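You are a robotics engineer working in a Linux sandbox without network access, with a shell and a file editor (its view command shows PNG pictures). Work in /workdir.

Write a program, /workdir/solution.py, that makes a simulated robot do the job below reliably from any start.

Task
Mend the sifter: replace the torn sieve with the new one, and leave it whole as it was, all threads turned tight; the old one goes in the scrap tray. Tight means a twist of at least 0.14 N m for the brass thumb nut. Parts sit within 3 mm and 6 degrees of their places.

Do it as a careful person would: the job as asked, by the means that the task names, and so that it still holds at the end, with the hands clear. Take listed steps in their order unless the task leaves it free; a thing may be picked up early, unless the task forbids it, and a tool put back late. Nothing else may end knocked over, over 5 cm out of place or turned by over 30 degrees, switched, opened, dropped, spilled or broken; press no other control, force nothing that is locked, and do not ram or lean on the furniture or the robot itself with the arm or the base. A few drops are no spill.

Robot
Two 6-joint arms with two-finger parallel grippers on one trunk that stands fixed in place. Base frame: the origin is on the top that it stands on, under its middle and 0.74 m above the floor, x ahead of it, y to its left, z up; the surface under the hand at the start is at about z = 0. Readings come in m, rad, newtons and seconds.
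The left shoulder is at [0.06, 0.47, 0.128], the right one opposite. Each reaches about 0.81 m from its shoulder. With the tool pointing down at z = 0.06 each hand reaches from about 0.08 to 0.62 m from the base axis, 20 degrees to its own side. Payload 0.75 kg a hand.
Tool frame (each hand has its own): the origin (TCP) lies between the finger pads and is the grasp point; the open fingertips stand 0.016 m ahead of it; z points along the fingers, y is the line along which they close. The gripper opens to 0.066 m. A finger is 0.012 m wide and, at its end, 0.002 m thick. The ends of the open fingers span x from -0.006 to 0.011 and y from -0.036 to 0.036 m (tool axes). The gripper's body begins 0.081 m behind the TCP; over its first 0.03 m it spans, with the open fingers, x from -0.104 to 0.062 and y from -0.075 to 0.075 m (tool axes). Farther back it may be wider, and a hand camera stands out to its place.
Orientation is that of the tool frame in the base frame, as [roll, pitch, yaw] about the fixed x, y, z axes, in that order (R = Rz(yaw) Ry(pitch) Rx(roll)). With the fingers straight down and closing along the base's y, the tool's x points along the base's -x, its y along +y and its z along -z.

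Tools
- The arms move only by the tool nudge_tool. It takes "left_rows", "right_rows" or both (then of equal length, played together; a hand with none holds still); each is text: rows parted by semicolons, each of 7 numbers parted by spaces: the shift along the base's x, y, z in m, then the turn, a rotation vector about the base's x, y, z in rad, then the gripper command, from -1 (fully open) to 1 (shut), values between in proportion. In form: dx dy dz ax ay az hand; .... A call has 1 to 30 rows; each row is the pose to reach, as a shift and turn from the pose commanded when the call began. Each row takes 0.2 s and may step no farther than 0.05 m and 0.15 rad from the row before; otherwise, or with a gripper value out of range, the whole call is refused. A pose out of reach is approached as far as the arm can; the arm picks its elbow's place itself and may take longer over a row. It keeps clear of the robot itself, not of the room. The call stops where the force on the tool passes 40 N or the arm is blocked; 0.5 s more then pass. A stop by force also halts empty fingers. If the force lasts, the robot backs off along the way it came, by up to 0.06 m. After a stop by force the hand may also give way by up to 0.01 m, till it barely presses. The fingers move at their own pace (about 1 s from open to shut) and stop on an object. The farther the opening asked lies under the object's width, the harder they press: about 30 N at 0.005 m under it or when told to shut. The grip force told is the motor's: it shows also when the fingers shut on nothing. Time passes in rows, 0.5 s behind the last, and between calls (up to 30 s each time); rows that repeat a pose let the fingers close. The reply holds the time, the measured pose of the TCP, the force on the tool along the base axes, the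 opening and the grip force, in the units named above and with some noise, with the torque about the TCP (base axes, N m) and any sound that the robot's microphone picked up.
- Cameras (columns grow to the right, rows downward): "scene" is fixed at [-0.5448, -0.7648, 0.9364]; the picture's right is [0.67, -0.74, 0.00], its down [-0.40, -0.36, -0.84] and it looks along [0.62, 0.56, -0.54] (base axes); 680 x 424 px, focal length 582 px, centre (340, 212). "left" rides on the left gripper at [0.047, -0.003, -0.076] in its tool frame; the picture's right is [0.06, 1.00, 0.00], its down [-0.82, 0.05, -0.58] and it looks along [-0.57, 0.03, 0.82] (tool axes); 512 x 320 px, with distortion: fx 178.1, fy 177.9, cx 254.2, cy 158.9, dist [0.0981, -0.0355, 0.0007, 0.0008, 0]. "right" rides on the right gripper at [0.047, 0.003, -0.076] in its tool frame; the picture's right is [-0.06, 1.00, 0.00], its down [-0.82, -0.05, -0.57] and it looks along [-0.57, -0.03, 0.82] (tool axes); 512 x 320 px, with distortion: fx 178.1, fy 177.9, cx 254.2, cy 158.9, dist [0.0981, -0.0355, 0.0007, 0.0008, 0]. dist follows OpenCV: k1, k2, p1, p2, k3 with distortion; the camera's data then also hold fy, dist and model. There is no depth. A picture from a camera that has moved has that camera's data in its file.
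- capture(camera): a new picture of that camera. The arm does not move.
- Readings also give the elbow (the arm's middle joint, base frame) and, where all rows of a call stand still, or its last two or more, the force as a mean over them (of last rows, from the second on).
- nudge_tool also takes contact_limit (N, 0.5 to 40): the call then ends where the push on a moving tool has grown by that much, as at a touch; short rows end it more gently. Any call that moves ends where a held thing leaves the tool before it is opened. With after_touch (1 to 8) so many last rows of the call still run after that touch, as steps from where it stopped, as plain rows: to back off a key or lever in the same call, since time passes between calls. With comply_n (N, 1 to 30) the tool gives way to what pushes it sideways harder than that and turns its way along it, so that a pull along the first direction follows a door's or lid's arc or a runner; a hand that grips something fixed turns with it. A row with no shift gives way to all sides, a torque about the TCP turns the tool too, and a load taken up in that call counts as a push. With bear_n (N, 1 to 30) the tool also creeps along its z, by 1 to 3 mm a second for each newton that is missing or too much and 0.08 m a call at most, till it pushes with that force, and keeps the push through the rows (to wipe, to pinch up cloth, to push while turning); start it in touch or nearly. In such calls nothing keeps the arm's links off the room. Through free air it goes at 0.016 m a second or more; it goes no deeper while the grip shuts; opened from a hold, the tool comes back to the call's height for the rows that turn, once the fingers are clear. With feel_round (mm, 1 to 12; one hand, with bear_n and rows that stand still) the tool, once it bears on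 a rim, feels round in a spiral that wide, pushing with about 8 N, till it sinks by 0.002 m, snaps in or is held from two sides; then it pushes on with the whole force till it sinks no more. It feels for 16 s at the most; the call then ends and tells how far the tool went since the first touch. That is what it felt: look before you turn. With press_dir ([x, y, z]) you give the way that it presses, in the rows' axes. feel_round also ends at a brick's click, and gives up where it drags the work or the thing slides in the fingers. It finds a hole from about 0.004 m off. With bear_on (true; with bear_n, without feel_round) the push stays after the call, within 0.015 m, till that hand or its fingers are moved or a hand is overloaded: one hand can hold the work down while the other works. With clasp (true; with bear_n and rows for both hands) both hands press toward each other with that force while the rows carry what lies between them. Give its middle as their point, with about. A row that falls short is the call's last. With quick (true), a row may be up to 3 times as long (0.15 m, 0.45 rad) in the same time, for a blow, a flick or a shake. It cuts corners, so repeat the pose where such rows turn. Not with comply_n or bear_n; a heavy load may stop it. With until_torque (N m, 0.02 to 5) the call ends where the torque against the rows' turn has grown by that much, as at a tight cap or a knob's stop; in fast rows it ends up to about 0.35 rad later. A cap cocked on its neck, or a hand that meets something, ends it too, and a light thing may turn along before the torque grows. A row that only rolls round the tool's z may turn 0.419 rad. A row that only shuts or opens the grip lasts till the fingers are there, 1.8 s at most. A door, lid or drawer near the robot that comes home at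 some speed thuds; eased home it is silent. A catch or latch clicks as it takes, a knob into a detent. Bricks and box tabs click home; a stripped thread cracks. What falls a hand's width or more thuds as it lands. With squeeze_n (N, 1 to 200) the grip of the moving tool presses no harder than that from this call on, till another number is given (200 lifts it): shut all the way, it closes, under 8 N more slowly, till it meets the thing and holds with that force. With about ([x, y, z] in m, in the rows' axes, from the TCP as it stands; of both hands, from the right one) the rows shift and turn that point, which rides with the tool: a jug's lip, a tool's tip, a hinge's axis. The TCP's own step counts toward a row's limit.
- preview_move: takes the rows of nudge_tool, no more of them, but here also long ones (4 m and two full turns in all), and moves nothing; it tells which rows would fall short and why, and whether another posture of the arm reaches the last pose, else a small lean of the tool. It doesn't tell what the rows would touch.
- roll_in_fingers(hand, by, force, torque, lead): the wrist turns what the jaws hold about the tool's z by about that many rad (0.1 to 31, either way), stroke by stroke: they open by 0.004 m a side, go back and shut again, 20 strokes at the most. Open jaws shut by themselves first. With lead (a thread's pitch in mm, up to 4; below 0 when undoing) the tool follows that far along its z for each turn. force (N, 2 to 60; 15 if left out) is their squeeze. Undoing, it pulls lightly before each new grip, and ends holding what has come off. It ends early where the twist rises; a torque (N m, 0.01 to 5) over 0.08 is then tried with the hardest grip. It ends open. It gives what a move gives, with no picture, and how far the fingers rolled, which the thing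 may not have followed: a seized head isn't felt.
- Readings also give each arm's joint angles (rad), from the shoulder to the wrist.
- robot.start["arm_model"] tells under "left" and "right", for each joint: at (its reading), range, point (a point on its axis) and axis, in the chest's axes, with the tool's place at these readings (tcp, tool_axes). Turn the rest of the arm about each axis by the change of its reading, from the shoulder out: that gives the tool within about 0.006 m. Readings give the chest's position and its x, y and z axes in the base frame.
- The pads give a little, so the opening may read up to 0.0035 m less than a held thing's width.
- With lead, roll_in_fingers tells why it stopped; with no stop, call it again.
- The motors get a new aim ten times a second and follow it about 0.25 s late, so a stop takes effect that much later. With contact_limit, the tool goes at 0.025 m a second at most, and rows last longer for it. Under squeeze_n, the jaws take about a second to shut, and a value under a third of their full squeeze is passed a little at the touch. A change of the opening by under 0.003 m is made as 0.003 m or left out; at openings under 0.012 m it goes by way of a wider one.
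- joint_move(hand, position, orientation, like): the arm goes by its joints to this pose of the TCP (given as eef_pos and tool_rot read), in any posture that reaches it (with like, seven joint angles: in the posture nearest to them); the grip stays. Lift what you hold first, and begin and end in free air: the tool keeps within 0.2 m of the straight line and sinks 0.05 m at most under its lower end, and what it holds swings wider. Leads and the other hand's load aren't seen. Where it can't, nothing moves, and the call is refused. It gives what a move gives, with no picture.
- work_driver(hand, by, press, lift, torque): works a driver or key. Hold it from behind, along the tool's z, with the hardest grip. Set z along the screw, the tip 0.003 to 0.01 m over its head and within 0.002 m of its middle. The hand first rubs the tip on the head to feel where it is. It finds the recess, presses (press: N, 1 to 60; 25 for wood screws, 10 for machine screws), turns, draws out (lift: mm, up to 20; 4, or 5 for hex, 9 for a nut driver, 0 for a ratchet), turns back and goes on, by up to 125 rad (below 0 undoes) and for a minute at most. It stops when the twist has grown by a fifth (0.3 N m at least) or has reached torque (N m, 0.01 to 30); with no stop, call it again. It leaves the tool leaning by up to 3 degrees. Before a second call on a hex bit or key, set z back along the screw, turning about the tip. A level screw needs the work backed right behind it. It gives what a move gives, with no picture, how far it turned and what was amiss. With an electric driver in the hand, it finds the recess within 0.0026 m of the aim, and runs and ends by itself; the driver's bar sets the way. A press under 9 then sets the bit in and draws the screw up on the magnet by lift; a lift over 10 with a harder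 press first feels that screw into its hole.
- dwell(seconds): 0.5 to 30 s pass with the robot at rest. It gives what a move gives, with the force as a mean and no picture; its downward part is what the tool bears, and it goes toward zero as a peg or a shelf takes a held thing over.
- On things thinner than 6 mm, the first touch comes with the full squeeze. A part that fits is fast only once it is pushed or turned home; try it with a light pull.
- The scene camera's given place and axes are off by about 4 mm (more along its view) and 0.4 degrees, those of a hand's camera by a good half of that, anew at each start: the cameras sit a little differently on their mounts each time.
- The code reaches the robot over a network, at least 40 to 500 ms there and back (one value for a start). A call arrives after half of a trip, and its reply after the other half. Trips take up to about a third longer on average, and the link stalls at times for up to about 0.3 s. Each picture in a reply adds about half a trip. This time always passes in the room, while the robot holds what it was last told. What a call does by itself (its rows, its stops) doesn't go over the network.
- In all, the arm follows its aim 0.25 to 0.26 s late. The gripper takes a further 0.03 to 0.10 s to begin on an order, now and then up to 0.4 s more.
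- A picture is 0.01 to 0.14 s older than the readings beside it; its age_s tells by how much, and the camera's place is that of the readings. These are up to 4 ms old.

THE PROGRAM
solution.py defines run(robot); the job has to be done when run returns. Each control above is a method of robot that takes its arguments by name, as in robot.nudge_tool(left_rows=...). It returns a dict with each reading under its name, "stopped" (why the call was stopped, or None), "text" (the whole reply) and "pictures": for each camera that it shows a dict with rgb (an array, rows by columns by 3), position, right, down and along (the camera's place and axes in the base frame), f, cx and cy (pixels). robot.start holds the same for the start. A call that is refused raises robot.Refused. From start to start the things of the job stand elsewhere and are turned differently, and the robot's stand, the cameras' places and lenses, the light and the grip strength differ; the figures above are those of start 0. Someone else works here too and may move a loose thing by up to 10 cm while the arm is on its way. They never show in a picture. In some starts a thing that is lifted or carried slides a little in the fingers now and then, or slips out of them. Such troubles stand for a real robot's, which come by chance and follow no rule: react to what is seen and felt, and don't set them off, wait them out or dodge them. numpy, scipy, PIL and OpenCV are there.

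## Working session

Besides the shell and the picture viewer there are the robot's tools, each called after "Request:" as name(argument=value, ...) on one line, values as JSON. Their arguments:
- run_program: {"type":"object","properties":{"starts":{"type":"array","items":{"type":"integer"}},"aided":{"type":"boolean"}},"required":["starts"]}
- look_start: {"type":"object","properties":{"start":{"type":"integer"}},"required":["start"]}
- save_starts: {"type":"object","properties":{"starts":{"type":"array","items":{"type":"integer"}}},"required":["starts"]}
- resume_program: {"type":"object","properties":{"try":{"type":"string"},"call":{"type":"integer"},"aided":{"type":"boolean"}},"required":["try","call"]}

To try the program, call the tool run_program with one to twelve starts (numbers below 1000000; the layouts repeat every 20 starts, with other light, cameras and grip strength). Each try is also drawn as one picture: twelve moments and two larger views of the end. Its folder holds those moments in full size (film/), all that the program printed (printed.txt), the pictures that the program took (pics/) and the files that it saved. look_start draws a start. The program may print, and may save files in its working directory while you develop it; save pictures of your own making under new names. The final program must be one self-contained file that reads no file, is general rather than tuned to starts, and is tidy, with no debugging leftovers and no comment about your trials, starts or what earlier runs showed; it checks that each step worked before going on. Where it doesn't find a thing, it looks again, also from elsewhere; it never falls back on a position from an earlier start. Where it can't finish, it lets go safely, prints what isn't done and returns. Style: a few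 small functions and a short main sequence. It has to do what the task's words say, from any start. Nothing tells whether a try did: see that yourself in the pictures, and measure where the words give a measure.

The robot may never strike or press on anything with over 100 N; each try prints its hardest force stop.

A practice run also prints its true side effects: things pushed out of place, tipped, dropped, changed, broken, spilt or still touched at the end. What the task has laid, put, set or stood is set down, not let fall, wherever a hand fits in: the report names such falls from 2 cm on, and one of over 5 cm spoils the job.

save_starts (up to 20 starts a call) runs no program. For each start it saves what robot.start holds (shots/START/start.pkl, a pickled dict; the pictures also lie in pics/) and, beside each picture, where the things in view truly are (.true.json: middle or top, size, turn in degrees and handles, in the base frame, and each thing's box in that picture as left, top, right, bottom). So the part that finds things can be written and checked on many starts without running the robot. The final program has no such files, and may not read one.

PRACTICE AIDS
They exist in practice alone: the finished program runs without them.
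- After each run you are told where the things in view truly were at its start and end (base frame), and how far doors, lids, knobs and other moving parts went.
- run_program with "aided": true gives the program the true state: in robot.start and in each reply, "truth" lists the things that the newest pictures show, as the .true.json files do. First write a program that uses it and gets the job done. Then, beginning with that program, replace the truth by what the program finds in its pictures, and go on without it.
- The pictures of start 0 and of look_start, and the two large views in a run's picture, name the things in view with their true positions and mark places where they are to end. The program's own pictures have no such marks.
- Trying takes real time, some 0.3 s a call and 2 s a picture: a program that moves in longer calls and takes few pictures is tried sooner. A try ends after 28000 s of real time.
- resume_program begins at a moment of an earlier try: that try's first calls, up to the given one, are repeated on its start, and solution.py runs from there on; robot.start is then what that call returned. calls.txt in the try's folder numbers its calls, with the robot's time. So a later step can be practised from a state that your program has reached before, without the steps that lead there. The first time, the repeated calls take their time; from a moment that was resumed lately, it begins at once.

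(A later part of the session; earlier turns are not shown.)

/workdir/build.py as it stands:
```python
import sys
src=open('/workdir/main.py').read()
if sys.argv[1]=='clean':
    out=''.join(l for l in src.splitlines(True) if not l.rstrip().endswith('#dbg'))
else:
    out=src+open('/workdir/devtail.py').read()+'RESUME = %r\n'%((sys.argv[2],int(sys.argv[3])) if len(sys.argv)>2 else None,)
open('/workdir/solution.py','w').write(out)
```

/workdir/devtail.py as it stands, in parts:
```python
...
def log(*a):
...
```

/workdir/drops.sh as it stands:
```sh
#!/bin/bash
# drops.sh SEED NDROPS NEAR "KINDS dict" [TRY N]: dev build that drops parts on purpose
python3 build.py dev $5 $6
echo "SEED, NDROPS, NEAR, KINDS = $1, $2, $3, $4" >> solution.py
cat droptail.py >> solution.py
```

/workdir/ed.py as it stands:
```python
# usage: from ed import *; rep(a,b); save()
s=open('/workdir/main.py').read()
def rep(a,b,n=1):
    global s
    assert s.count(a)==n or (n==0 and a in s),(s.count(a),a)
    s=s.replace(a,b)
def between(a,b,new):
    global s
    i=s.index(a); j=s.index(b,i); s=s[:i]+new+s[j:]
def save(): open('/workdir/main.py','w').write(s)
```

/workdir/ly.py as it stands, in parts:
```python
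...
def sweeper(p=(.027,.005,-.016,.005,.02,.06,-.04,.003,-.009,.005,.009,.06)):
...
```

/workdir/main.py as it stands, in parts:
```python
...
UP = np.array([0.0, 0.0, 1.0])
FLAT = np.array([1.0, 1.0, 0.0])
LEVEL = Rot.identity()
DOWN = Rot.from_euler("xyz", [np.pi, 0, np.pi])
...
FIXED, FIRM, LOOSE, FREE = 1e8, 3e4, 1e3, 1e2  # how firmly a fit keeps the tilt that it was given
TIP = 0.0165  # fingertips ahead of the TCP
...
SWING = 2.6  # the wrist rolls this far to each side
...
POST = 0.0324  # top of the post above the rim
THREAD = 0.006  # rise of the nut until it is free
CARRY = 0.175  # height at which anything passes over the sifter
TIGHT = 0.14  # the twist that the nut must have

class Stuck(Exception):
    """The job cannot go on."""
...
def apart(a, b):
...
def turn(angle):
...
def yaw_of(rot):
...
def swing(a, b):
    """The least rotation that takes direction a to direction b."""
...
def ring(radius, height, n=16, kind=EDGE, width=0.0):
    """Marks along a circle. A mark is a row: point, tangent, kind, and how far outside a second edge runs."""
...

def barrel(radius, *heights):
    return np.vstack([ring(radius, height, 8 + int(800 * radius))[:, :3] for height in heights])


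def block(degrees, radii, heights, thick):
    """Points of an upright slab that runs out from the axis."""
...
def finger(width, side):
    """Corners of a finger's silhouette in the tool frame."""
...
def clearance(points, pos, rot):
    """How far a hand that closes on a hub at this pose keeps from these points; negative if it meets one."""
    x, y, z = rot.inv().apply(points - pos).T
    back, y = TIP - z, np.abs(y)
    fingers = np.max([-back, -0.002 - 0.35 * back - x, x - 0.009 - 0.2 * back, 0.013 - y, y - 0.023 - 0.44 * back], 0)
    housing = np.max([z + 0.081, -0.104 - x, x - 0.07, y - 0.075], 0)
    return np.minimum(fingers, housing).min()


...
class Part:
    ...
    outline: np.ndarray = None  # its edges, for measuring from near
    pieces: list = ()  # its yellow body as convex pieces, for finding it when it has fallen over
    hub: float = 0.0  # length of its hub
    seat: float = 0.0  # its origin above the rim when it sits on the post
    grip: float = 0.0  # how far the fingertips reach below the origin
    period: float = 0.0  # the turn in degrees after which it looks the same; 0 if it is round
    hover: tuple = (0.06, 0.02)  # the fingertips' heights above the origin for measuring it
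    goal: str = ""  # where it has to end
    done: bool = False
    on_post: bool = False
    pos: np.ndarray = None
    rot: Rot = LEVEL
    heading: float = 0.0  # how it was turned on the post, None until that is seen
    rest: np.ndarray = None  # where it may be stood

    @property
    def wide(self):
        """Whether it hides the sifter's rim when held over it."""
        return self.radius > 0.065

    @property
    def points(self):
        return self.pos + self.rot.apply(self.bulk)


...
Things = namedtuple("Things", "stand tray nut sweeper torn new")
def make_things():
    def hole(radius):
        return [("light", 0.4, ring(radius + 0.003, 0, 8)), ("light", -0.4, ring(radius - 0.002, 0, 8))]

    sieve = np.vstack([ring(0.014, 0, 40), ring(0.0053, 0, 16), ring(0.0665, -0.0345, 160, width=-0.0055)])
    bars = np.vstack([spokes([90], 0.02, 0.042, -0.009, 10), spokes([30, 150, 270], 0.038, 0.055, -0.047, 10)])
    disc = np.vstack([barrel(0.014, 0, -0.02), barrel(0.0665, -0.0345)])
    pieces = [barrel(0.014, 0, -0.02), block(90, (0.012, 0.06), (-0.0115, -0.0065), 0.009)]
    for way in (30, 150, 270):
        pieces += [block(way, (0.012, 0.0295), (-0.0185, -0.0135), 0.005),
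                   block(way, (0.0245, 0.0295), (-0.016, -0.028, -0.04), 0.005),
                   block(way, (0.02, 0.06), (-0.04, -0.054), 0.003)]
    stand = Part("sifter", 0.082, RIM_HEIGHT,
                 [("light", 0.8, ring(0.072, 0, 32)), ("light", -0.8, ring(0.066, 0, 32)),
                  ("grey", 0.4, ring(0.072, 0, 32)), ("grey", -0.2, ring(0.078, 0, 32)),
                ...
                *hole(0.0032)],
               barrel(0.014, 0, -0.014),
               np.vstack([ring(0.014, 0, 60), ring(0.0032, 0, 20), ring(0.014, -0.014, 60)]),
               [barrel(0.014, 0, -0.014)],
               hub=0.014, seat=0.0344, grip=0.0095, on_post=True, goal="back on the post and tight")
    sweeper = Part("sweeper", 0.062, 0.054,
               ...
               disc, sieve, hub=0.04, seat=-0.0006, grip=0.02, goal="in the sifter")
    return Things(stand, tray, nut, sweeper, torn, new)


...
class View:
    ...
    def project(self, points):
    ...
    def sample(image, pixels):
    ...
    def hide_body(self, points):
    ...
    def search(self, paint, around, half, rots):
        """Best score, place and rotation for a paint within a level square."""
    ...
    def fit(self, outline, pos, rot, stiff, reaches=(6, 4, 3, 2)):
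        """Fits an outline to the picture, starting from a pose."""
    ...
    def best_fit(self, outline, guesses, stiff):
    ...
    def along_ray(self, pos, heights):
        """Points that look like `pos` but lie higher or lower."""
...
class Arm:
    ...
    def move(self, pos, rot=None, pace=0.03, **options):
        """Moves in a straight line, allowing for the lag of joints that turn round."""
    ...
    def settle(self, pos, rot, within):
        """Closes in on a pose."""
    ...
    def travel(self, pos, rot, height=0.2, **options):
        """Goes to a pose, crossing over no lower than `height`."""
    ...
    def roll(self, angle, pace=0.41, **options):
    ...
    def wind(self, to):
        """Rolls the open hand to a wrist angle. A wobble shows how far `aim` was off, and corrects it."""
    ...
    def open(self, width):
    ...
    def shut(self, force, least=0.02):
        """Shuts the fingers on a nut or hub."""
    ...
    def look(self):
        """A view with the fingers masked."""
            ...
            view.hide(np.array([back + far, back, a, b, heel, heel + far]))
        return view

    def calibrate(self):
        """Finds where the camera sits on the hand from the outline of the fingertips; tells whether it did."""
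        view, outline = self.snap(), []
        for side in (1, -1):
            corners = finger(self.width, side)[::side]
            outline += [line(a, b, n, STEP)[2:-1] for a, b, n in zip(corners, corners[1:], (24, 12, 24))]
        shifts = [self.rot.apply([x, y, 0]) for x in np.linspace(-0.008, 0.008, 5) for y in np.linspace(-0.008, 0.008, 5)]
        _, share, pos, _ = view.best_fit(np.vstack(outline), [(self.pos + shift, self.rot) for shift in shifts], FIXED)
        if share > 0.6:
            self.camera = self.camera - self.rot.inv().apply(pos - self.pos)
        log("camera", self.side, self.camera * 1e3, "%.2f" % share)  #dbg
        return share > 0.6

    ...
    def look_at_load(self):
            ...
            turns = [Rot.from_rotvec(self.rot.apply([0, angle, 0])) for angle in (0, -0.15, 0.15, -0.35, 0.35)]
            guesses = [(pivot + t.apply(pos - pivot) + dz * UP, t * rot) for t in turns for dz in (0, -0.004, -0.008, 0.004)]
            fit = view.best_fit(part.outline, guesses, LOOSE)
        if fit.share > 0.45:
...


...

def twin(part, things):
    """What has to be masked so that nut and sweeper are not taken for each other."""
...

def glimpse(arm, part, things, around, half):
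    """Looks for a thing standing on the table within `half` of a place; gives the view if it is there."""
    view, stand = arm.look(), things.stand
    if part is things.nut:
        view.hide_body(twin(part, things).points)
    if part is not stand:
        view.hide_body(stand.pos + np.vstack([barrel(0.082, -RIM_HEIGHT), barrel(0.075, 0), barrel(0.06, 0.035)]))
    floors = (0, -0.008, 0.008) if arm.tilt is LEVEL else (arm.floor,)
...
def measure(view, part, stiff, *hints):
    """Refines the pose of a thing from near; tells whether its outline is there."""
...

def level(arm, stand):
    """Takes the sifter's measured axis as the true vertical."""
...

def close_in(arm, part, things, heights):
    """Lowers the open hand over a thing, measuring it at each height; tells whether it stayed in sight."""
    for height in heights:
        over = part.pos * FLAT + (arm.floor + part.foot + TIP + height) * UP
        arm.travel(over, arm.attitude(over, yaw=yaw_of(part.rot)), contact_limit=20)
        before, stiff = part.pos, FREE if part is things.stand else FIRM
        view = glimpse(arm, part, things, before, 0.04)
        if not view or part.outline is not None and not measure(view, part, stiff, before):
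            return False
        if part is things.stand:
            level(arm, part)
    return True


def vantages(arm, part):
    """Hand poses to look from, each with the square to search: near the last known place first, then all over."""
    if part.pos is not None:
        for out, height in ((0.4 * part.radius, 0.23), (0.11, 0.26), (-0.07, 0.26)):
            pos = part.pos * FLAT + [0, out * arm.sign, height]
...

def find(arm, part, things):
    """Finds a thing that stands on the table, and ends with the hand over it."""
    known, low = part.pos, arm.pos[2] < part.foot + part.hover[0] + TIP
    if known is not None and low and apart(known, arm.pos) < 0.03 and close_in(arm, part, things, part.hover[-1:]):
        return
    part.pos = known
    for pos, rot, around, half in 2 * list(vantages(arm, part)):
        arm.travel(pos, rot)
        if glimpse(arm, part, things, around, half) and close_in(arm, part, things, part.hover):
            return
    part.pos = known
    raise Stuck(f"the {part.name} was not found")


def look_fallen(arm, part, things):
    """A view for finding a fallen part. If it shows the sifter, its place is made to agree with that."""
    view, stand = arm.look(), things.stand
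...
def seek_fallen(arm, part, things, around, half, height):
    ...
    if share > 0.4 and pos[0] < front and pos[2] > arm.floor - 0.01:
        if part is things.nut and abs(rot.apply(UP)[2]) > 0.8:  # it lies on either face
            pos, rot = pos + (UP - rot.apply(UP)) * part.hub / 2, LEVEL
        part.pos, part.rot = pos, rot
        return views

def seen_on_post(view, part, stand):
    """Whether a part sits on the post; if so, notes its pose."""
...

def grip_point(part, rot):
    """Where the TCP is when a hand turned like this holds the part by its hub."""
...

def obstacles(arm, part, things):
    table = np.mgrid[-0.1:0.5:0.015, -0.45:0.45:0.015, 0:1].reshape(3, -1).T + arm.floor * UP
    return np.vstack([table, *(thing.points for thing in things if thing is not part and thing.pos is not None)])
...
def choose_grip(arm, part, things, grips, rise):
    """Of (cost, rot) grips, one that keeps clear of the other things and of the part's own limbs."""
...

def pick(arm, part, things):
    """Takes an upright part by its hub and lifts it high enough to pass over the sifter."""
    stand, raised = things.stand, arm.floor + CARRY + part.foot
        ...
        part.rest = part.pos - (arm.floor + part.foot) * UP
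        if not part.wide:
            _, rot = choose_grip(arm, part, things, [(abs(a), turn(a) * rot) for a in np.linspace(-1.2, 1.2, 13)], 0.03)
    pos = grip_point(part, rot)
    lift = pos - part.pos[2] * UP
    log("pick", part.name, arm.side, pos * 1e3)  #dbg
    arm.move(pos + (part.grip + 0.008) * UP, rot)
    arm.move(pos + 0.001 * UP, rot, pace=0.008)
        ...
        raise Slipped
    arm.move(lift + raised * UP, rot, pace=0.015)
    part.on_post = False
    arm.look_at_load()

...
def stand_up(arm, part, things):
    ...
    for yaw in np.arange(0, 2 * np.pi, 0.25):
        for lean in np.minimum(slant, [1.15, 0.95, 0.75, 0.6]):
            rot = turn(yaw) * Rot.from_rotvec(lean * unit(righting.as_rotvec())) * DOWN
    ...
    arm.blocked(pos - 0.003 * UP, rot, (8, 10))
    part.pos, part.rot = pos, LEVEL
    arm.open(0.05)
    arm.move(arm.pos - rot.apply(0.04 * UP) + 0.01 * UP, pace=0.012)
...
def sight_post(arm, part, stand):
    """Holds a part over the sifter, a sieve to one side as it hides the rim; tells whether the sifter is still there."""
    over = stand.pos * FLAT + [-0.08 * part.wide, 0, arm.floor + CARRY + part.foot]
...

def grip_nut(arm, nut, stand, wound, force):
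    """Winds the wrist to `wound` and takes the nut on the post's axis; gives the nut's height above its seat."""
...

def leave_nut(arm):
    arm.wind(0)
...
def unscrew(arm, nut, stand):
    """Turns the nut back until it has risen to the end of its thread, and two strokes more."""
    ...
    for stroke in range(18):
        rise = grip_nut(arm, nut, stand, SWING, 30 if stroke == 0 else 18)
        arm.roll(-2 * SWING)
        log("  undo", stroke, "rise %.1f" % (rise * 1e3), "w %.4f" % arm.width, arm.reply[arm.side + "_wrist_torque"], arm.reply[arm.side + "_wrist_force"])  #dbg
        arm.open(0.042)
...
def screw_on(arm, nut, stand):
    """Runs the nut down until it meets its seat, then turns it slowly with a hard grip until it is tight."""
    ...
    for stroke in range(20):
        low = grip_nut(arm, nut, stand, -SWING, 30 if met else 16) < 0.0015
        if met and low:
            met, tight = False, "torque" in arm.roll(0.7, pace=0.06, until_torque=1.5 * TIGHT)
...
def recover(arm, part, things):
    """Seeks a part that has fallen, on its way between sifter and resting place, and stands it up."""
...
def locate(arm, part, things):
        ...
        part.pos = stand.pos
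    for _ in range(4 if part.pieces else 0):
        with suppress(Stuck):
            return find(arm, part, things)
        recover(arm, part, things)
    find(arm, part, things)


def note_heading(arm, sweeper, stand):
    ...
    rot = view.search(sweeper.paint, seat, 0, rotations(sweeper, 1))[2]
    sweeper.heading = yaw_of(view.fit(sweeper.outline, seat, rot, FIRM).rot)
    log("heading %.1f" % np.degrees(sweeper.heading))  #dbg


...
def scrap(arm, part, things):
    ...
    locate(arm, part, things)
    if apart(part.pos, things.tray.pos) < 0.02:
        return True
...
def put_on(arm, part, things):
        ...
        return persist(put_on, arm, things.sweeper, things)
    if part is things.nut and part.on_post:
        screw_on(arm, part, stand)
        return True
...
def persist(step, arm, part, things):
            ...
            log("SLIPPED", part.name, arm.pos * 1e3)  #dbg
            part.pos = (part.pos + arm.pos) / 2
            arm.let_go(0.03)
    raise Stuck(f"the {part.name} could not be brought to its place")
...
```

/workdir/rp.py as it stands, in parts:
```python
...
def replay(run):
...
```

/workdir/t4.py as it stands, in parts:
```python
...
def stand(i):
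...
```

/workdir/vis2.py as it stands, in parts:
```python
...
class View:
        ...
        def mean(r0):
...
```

```bash
cd /workdir && cp main.py main_023.py && python3 - <<'E'
from ed import *
# ---- shapes
rep('''def barrel(radius, *heights):''','''def hole(radius):
    """Paint for a dark bore in a lighter face."""
    return [("light", 0.4, ring(radius + 0.003, 0, 8)), ("light", -0.4, ring(radius - 0.002, 0, 8))]


def barrel(radius, *heights):''')
rep('''    def hole(radius):
        return [("light", 0.4, ring(radius + 0.003, 0, 8)), ("light", -0.4, ring(radius - 0.002, 0, 8))]

''','')
rep("housing = np.max([z + 0.081, -0.104 - x, x - 0.07, y - 0.075], 0)","housing = np.max([z + 0.077, -0.108 - x, x - 0.074, y - 0.079], 0)")
rep('''    done: bool = False
    on_post: bool = False
''','''    twin: "Part" = None  # the part that it could be taken for
    done: bool = False
    on_post: bool = False
    threaded: bool = False
    dropped: bool = False  # it fell, and has not been set down since
''')
rep('''    @property
    def points(self):''','''    @property
    def slant(self):
        return swing(UP, self.rot.apply(UP)).magnitude()

    @property
    def points(self):''')
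rep('''               barrel(0.014, 0, -0.014),
               np.vstack([ring(0.014, 0, 60), ring(0.0032, 0, 20), ring(0.014, -0.014, 60)]),
               [barrel(0.014, 0, -0.014)],
               hub=0.014, seat=0.0344, grip=0.0095, on_post=True, goal="back on the post and tight")''','''               np.vstack(head_and_collar),
               np.vstack([ring(0.014, 0, 60), ring(0.0032, 0, 20), ring(0.014, -0.014, 60)]), head_and_collar,
               hub=0.014, seat=0.0344, grip=0.0095, on_post=True, threaded=True, goal="back on the post and tight")''')
rep('''    pieces = [barrel(0.014, 0, -0.02), block(90,''','''    head_and_collar = [barrel(0.014, 0, -0.0105), barrel(0.0062, -0.0105, -0.014)]
    pieces = [barrel(0.014, 0, -0.02), block(90,''')
rep('''    return Things(stand, tray, nut, sweeper, torn, new)''','''    nut.twin, sweeper.twin, torn.twin, new.twin = sweeper, nut, new, torn
    return Things(stand, tray, nut, sweeper, torn, new)''')
# ---- finding
between('def twin(part, things):','def glimpse(','''def look_for(arm, part):
    """A view in which the thing's twin is masked."""
    view = arm.look()
    if part.twin and part.twin.pos is not None:
        view.hide_body(part.twin.points)
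    return view


''')
rep('''    view, stand = arm.look(), things.stand
    if part is things.nut:
        view.hide_body(twin(part, things).points)
    if part is not stand:''','''    view, stand = look_for(arm, part), things.stand
    if part is not stand:''')
rep('''def level(arm, stand):''','''def measure_leaning(view, sieve):
    """Measures a sieve that lies tilted on something; tells whether its outline is there."""
    hub = view.search([sieve.paint[0], *hole(0.0053)], sieve.pos, 0.03, [LEVEL])[1]
    tilts = np.vstack([ring(angle, 0, int(36 * angle) + 2)[:, :3] for angle in (0.13, 0.26, 0.39, 0.52)])
    guesses = [(pos, Rot.from_rotvec(tilt)) for pos in view.along_ray(hub, (0.008, 0.02, 0.032)) for tilt in tilts]
    _, share, pos, rot = view.best_fit(sieve.outline, guesses, FREE)
    log("  leaning", sieve.name, "q %.2f" % share, pos * 1e3, rot.as_rotvec(degrees=True))  #dbg
    if share > 0.65:
        sieve.pos, sieve.rot = pos, rot
    return share > 0.65


def upside_down(view, nut):
    """Whether the nut shows its collar, as a dark ring on its top face."""
    ways = turn(np.arctan2(*(view.place - nut.pos)[1::-1]) + np.linspace(-0.9, 0.9, 9)[:, None]).apply([1.0, 0, 0])
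    spots = nut.pos + np.arange(0.003, 0.0111, 0.0005)[:, None, None] * ways
    light = view.sample(view.tone["light"], view.project(spots)).mean(1)
    beside = np.minimum(np.maximum.accumulate(light), np.maximum.accumulate(light[::-1])[::-1])
    log("  collar %.3f" % (beside - light).max())  #dbg
    return (beside - light).max() > 0.08


def level(arm, stand):''')
between('def close_in(','def vantages(','''def close_in(arm, part, things, heights):
    """Lowers the open hand over a thing, measuring it at each height; tells whether it stayed in sight."""
    for height in heights:
        over = part.pos * FLAT + (arm.floor + part.foot + part.radius * part.slant + TIP + height) * UP
        arm.travel(over, arm.attitude(over, yaw=yaw_of(part.rot)), contact_limit=20)
        before, stiff = part.pos, FREE if part is things.stand else FIRM
        view = glimpse(arm, part, things, before, 0.04)
        if not view:
            return False
        if part is not things.tray and not measure(view, part, stiff, before):
            if not (part.dropped and part.wide and measure_leaning(view, part)):
                return False
        if part is things.stand:
            level(arm, part)
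    return True


''')
between('def find(arm','def look_fallen(','''def find(arm, part, things):
    """Finds a thing that stands on the table, and ends with the hand over it."""
    known, attitude = part.pos, part.rot
    near = known is not None and apart(known, arm.pos) < 0.03 and arm.pos[2] < part.foot + part.hover[0] + TIP
    if near and close_in(arm, part, things, part.hover[-1:]):
        return
    part.pos = known
    for pos, rot, around, half in 2 * list(vantages(arm, part)):
        arm.travel(pos, rot)
        if glimpse(arm, part, things, around, half) and close_in(arm, part, things, part.hover):
            return
    part.pos, part.rot = known, attitude
    raise Stuck(f"the {part.name} was not found")


''')
rep('''    view, stand = arm.look(), things.stand
    _, share, pos, _ = view.fit(stand.outline, stand.pos, LEVEL, FIXED)''','''    view, stand = look_for(arm, part), things.stand
    _, share, pos, _ = view.fit(stand.outline, stand.pos, LEVEL, FIXED)''')
rep('''    view.hide_body(twin(part, things).points)
    return view
''','''    return view


def nut_pose(nut, pos, rot):
    """A nut's silhouette is much the same turned over: takes the way round last known, and level if nearly so."""
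    middle = pos + rot.apply(nut.bulk.mean(0))
    if rot.apply(UP) @ nut.rot.apply(UP) < -0.5:
        rot = rot * DOWN
    axis = rot.apply(UP)
    if abs(axis[2]) > 0.8:
        rot = swing(axis, np.sign(axis[2]) * UP) * rot
    return middle - rot.apply(nut.bulk.mean(0)), rot
''')
rep('''        if part is things.nut and abs(rot.apply(UP)[2]) > 0.8:  # it lies on either face
            pos, rot = pos + (UP - rot.apply(UP)) * part.hub / 2, LEVEL
        part.pos, part.rot = pos, rot
''','''        part.pos, part.rot = nut_pose(part, pos, rot) if part is things.nut else (pos, rot)
''')
# ---- handling
between('def grip_point(','def obstacles(','''def grip_point(arm, part, rot):
    """Where the TCP is when a hand turned like this holds the part by its hub, the fingertips off the table."""
    pos = part.pos - part.rot.apply(part.grip / 2 * UP) - rot.apply([0.003, 0, TIP - part.grip / 2])
    tips = pos + rot.apply(np.vstack([finger(0.035, 1), finger(0.035, -1)]))
    return pos + max(arm.floor + 0.002 - tips[:, 2].min(), 0) * UP


''')
rep("grip_point(part, rot)","grip_point(arm, part, rot)",0)
rep("np.mgrid[-0.1:0.5:0.015, -0.45:0.45:0.015, 0:1]","np.mgrid[-0.1:0.5:0.007, -0.45:0.45:0.007, 0:1]")
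rep('''    """Takes an upright part by its hub and lifts it high enough to pass over the sifter."""''','''    """Takes a part by its hub from above and lifts it high enough to pass over the sifter."""''')
rep('''        if not part.wide:
            _, rot = choose_grip(arm, part, things, [(abs(a), turn(a) * rot) for a in np.linspace(-1.2, 1.2, 13)], 0.03)
''','''        if part.wide:
            rot = swing(UP, part.rot.apply(UP)) * rot
        else:
            _, rot = choose_grip(arm, part, things, [(abs(a), turn(a) * rot) for a in np.linspace(-1.2, 1.2, 13)], 0.03)
''')
rep("arm.move(pos + (part.grip + 0.008) * UP, rot)","arm.move(pos + part.rot.apply((part.grip + 0.008) * UP), rot)")
rep('''    arm.move(lift + raised * UP, rot, pace=0.015)
    part.on_post = False
''','''    part.threaded = False
    arm.move(lift + raised * UP, rot, pace=0.015)
    part.on_post = part.dropped = False
''')
rep("for lean in np.minimum(slant, [1.15, 0.95, 0.75, 0.6]):","for lean in np.unique(np.minimum(slant, np.arange(0.55, 1.2, 0.1))):")
rep('''    part.pos, part.rot = pos, LEVEL
    arm.open(0.05)''','''    part.pos, part.rot = pos + rot.apply(origin), rot * held
    arm.open(0.05)''')
# ---- thread
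between('def grip_nut(','def leave_nut(','''def straddle_nut(arm, nut, stand, wound):
    """Winds the wrist to `wound` and centres the fingers on the nut; gives the nut's height above its seat."""
    arm.wind(wound)
    view = arm.look()
    if not (measure(view, stand, FIXED) and seen_on_post(view, nut, stand)):
        raise Slipped
    arm.settle(nut.pos + (TIP - nut.grip) * UP, swing(arm.rot.apply(UP), -UP) * arm.rot, 0.001)
    return nut.pos[2] - stand.pos[2] - nut.seat


''')
rep('''        rise = grip_nut(arm, nut, stand, SWING, 30 if stroke == 0 else 18)
        arm.roll(-2 * SWING)
''','''        rise = straddle_nut(arm, nut, stand, SWING)
        arm.shut(30 if rise < SEATED else 18)
        arm.roll(-2 * SWING, until_torque=1 if rise < SEATED else 0.2)
''')
rep('''        low = grip_nut(arm, nut, stand, -SWING, 30 if met else 16) < 0.0015
''','''        low = straddle_nut(arm, nut, stand, -SWING) < SEATED
        arm.shut(30 if met and low else 16)
''')
rep('''THREAD = 0.006  # rise of the nut until it is free
''','''THREAD = 0.006  # rise of the nut until it is free
SEATED = 0.0015  # with less rise than this it may be on its seat
''')
# ---- job
rep('''    for _ in range(4 if part.pieces else 0):
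        with suppress(Stuck):
            return find(arm, part, things)
        recover(arm, part, things)
    find(arm, part, things)
''','''    if not part.pieces:
        return find(arm, part, things)
    for _ in range(7):
        with suppress(Stuck):
            find(arm, part, things)
            if not (part is things.nut and part.dropped and upside_down(arm.look(), part)):
                return
            part.rot = DOWN
        part.dropped = True
        recover(arm, part, things)
    raise Stuck(f"the {part.name} could not be stood up")
''')
rep('''    sweeper.heading = yaw_of(view.fit(sweeper.outline, seat, rot, FIRM).rot)
''','''    sweeper.heading = yaw_of(view.fit(sweeper.outline, seat, rot, FIRM).rot)
    sweeper.pos, sweeper.rot = seat, turn(sweeper.heading)
''')
rep('''    if part is things.nut:
        unscrew(''','''    if part.threaded:
        unscrew(''')
rep("if apart(part.pos, things.tray.pos) < 0.02:","if apart(part.pos, things.tray.pos) < 0.02 and not part.dropped:")
between("    if part is things.nut and part.on_post:\n        screw_on","    pick(arm, part, things)\n    mount",'''    if part.on_post and not part.dropped:
        if part is things.nut:
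            screw_on(arm, part, stand)
            return True
        askew = abs(yaw_of(part.rot * turn(-part.heading)))
        if abs(part.pos[2] - stand.pos[2] - part.seat) < 0.003 and askew < np.radians(3):
            return True
''')
rep('''            part.pos = (part.pos + arm.pos) / 2
''','''            part.pos, part.dropped = (part.pos + arm.pos) / 2, part.dropped or arm.load is part
''')
save()
E
python3 dry.py; cat dry.py | head -40
```

```text
undefined set()
unused ['run', '__init__', '__init__']
long [568, 588, 915]
# crude kinematic fake robot is not available; static check of names instead
import ast,builtins,sys
t=ast.parse(open('/workdir/main.py').read()); defined=set(dir(builtins))|{'log'}
for n in ast.walk(t):
    if isinstance(n,(ast.FunctionDef,ast.ClassDef)): defined.add(n.name)
    elif isinstance(n,ast.Name) and isinstance(n.ctx,ast.Store): defined.add(n.id)
    elif isinstance(n,ast.arg): defined.add(n.arg)
    elif isinstance(n,ast.alias): defined.add((n.asname or n.name).split('.')[0])
    elif isinstance(n,ast.ExceptHandler) and n.name: defined.add(n.name)
used={n.id for n in ast.walk(t) if isinstance(n,ast.Name) and isinstance(n.ctx,ast.Load)}|{n.attr for n in ast.walk(t) if isinstance(n,ast.Attribute)}
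print('undefined',{n.id for n in ast.walk(t) if isinstance(n,ast.Name)}-defined)
print('unused',[n.name for n in ast.walk(t) if isinstance(n,ast.FunctionDef) and n.name not in used]+[x.id for n in t.body if isinstance(n,ast.Assign) for x in ast.walk(n.targets[0]) if isinstance(x,ast.Name) and x.id not in used])
print('long',[i+1 for i,l in enumerate(open('/workdir/main.py')) if len(l)>121 and '#dbg' not in l])
```

```bash
cd /workdir && python3 - <<'E'
from ed import *
rep('''            if not (part.dropped and part.wide and measure_leaning(view, part)):''','''            if not (part in (things.torn, things.new) and measure_leaning(view, part)):''')
rep('''        shifts = [self.rot.apply([x, y, 0]) for x in np.linspace(-0.008, 0.008, 5) for y in np.linspace(-0.008, 0.008, 5)]
''','''        shifts = self.rot.apply(0.004 * np.mgrid[-2:3, -2:3, 0:1].reshape(3, -1).T)
''')
rep('''            guesses = [(pivot + t.apply(pos - pivot) + dz * UP, t * rot) for t in turns for dz in (0, -0.004, -0.008, 0.004)]
''','''            guesses = [(pivot + t.apply(pos - pivot) - sunk * UP, t * rot)
                       for t in turns for sunk in (0, 0.004, 0.008, -0.004)]
''')
rep('''    """Holds a part over the sifter, a sieve to one side as it hides the rim; tells whether the sifter is still there."""''','''    """Holds a part over the sifter, a sieve to one side as it hides the rim; tells whether the sifter is there."""''')
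rep('''            _, rot = choose_grip(arm, part, things, [(abs(a), turn(a) * rot) for a in np.linspace(-1.2, 1.2, 13)], 0.03)
''','''            grips = [(abs(angle), turn(angle) * rot) for angle in np.linspace(-1.2, 1.2, 13)]
            _, rot = choose_grip(arm, part, things, grips, 0.03)
''')
save()
E
python3 dry.py; cat > t29.py <<'E'
import rp,glob,os,numpy as np,main as M,collections,time
M.log=lambda *a:None
T=M.make_things(); R=collections.defaultdict(list)
for d in sorted(glob.glob('runs/023_*')):
    run=os.path.basename(d); V,view=rp.replay(run)
    for i,x in V.items():
        u=[u for u in x['uses'] if u['kind']=='measure' and u['name']=='thumb nut' and u['out'][0]]
        t=[t for t in x['truth'] or [] if 'nut' in t['name']]
        if u and t and t[0]['centre'][2]<.02 and x['pos'][2]<.07:
            T.nut.pos=u[0]['out'][1]; R[t[0]['tilt']>90,M.upside_down(view(i),T.nut)].append(i)
        u=[u for u in x['uses'] if u['kind']=='measure' and u['name']=='torn sieve' and not u['out'][0]]
        if u and i<260:
            T.torn.pos=u[0]['pos']; T.torn.rot=M.LEVEL; print(run,i,M.measure_leaning(view(i,u[0]),T.torn),T.torn.pos*1e3,T.torn.slant)
print({k:len(v) for k,v in R.items()})
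E
python3 t29.py; ./drops.sh 11 1 0.6 "{('take_off','thumb nut'):3,('take_off','sweeper'):1.5,('put_on','sweeper'):1.5,('put_on','thumb nut'):3,('put_on','new sieve'):3,('scrap','torn sieve'):3}"
```

```text
undefined set()
unused ['run', '__init__', '__init__']
long []
023_start1 221 True [ 263.7 -242.5   55.3] 0.22909739671682613
023_start1 225 True [ 263.7 -242.3   55.3] 0.22923171891962996
023_start7 216 True [ 339.4 -245.2   57.7] 0.25767368041862226
023_start7 222 True [ 340.1 -245.3   57. ] 0.2542544964706821
{(True, np.True_): 2, (False, np.False_): 12}
```

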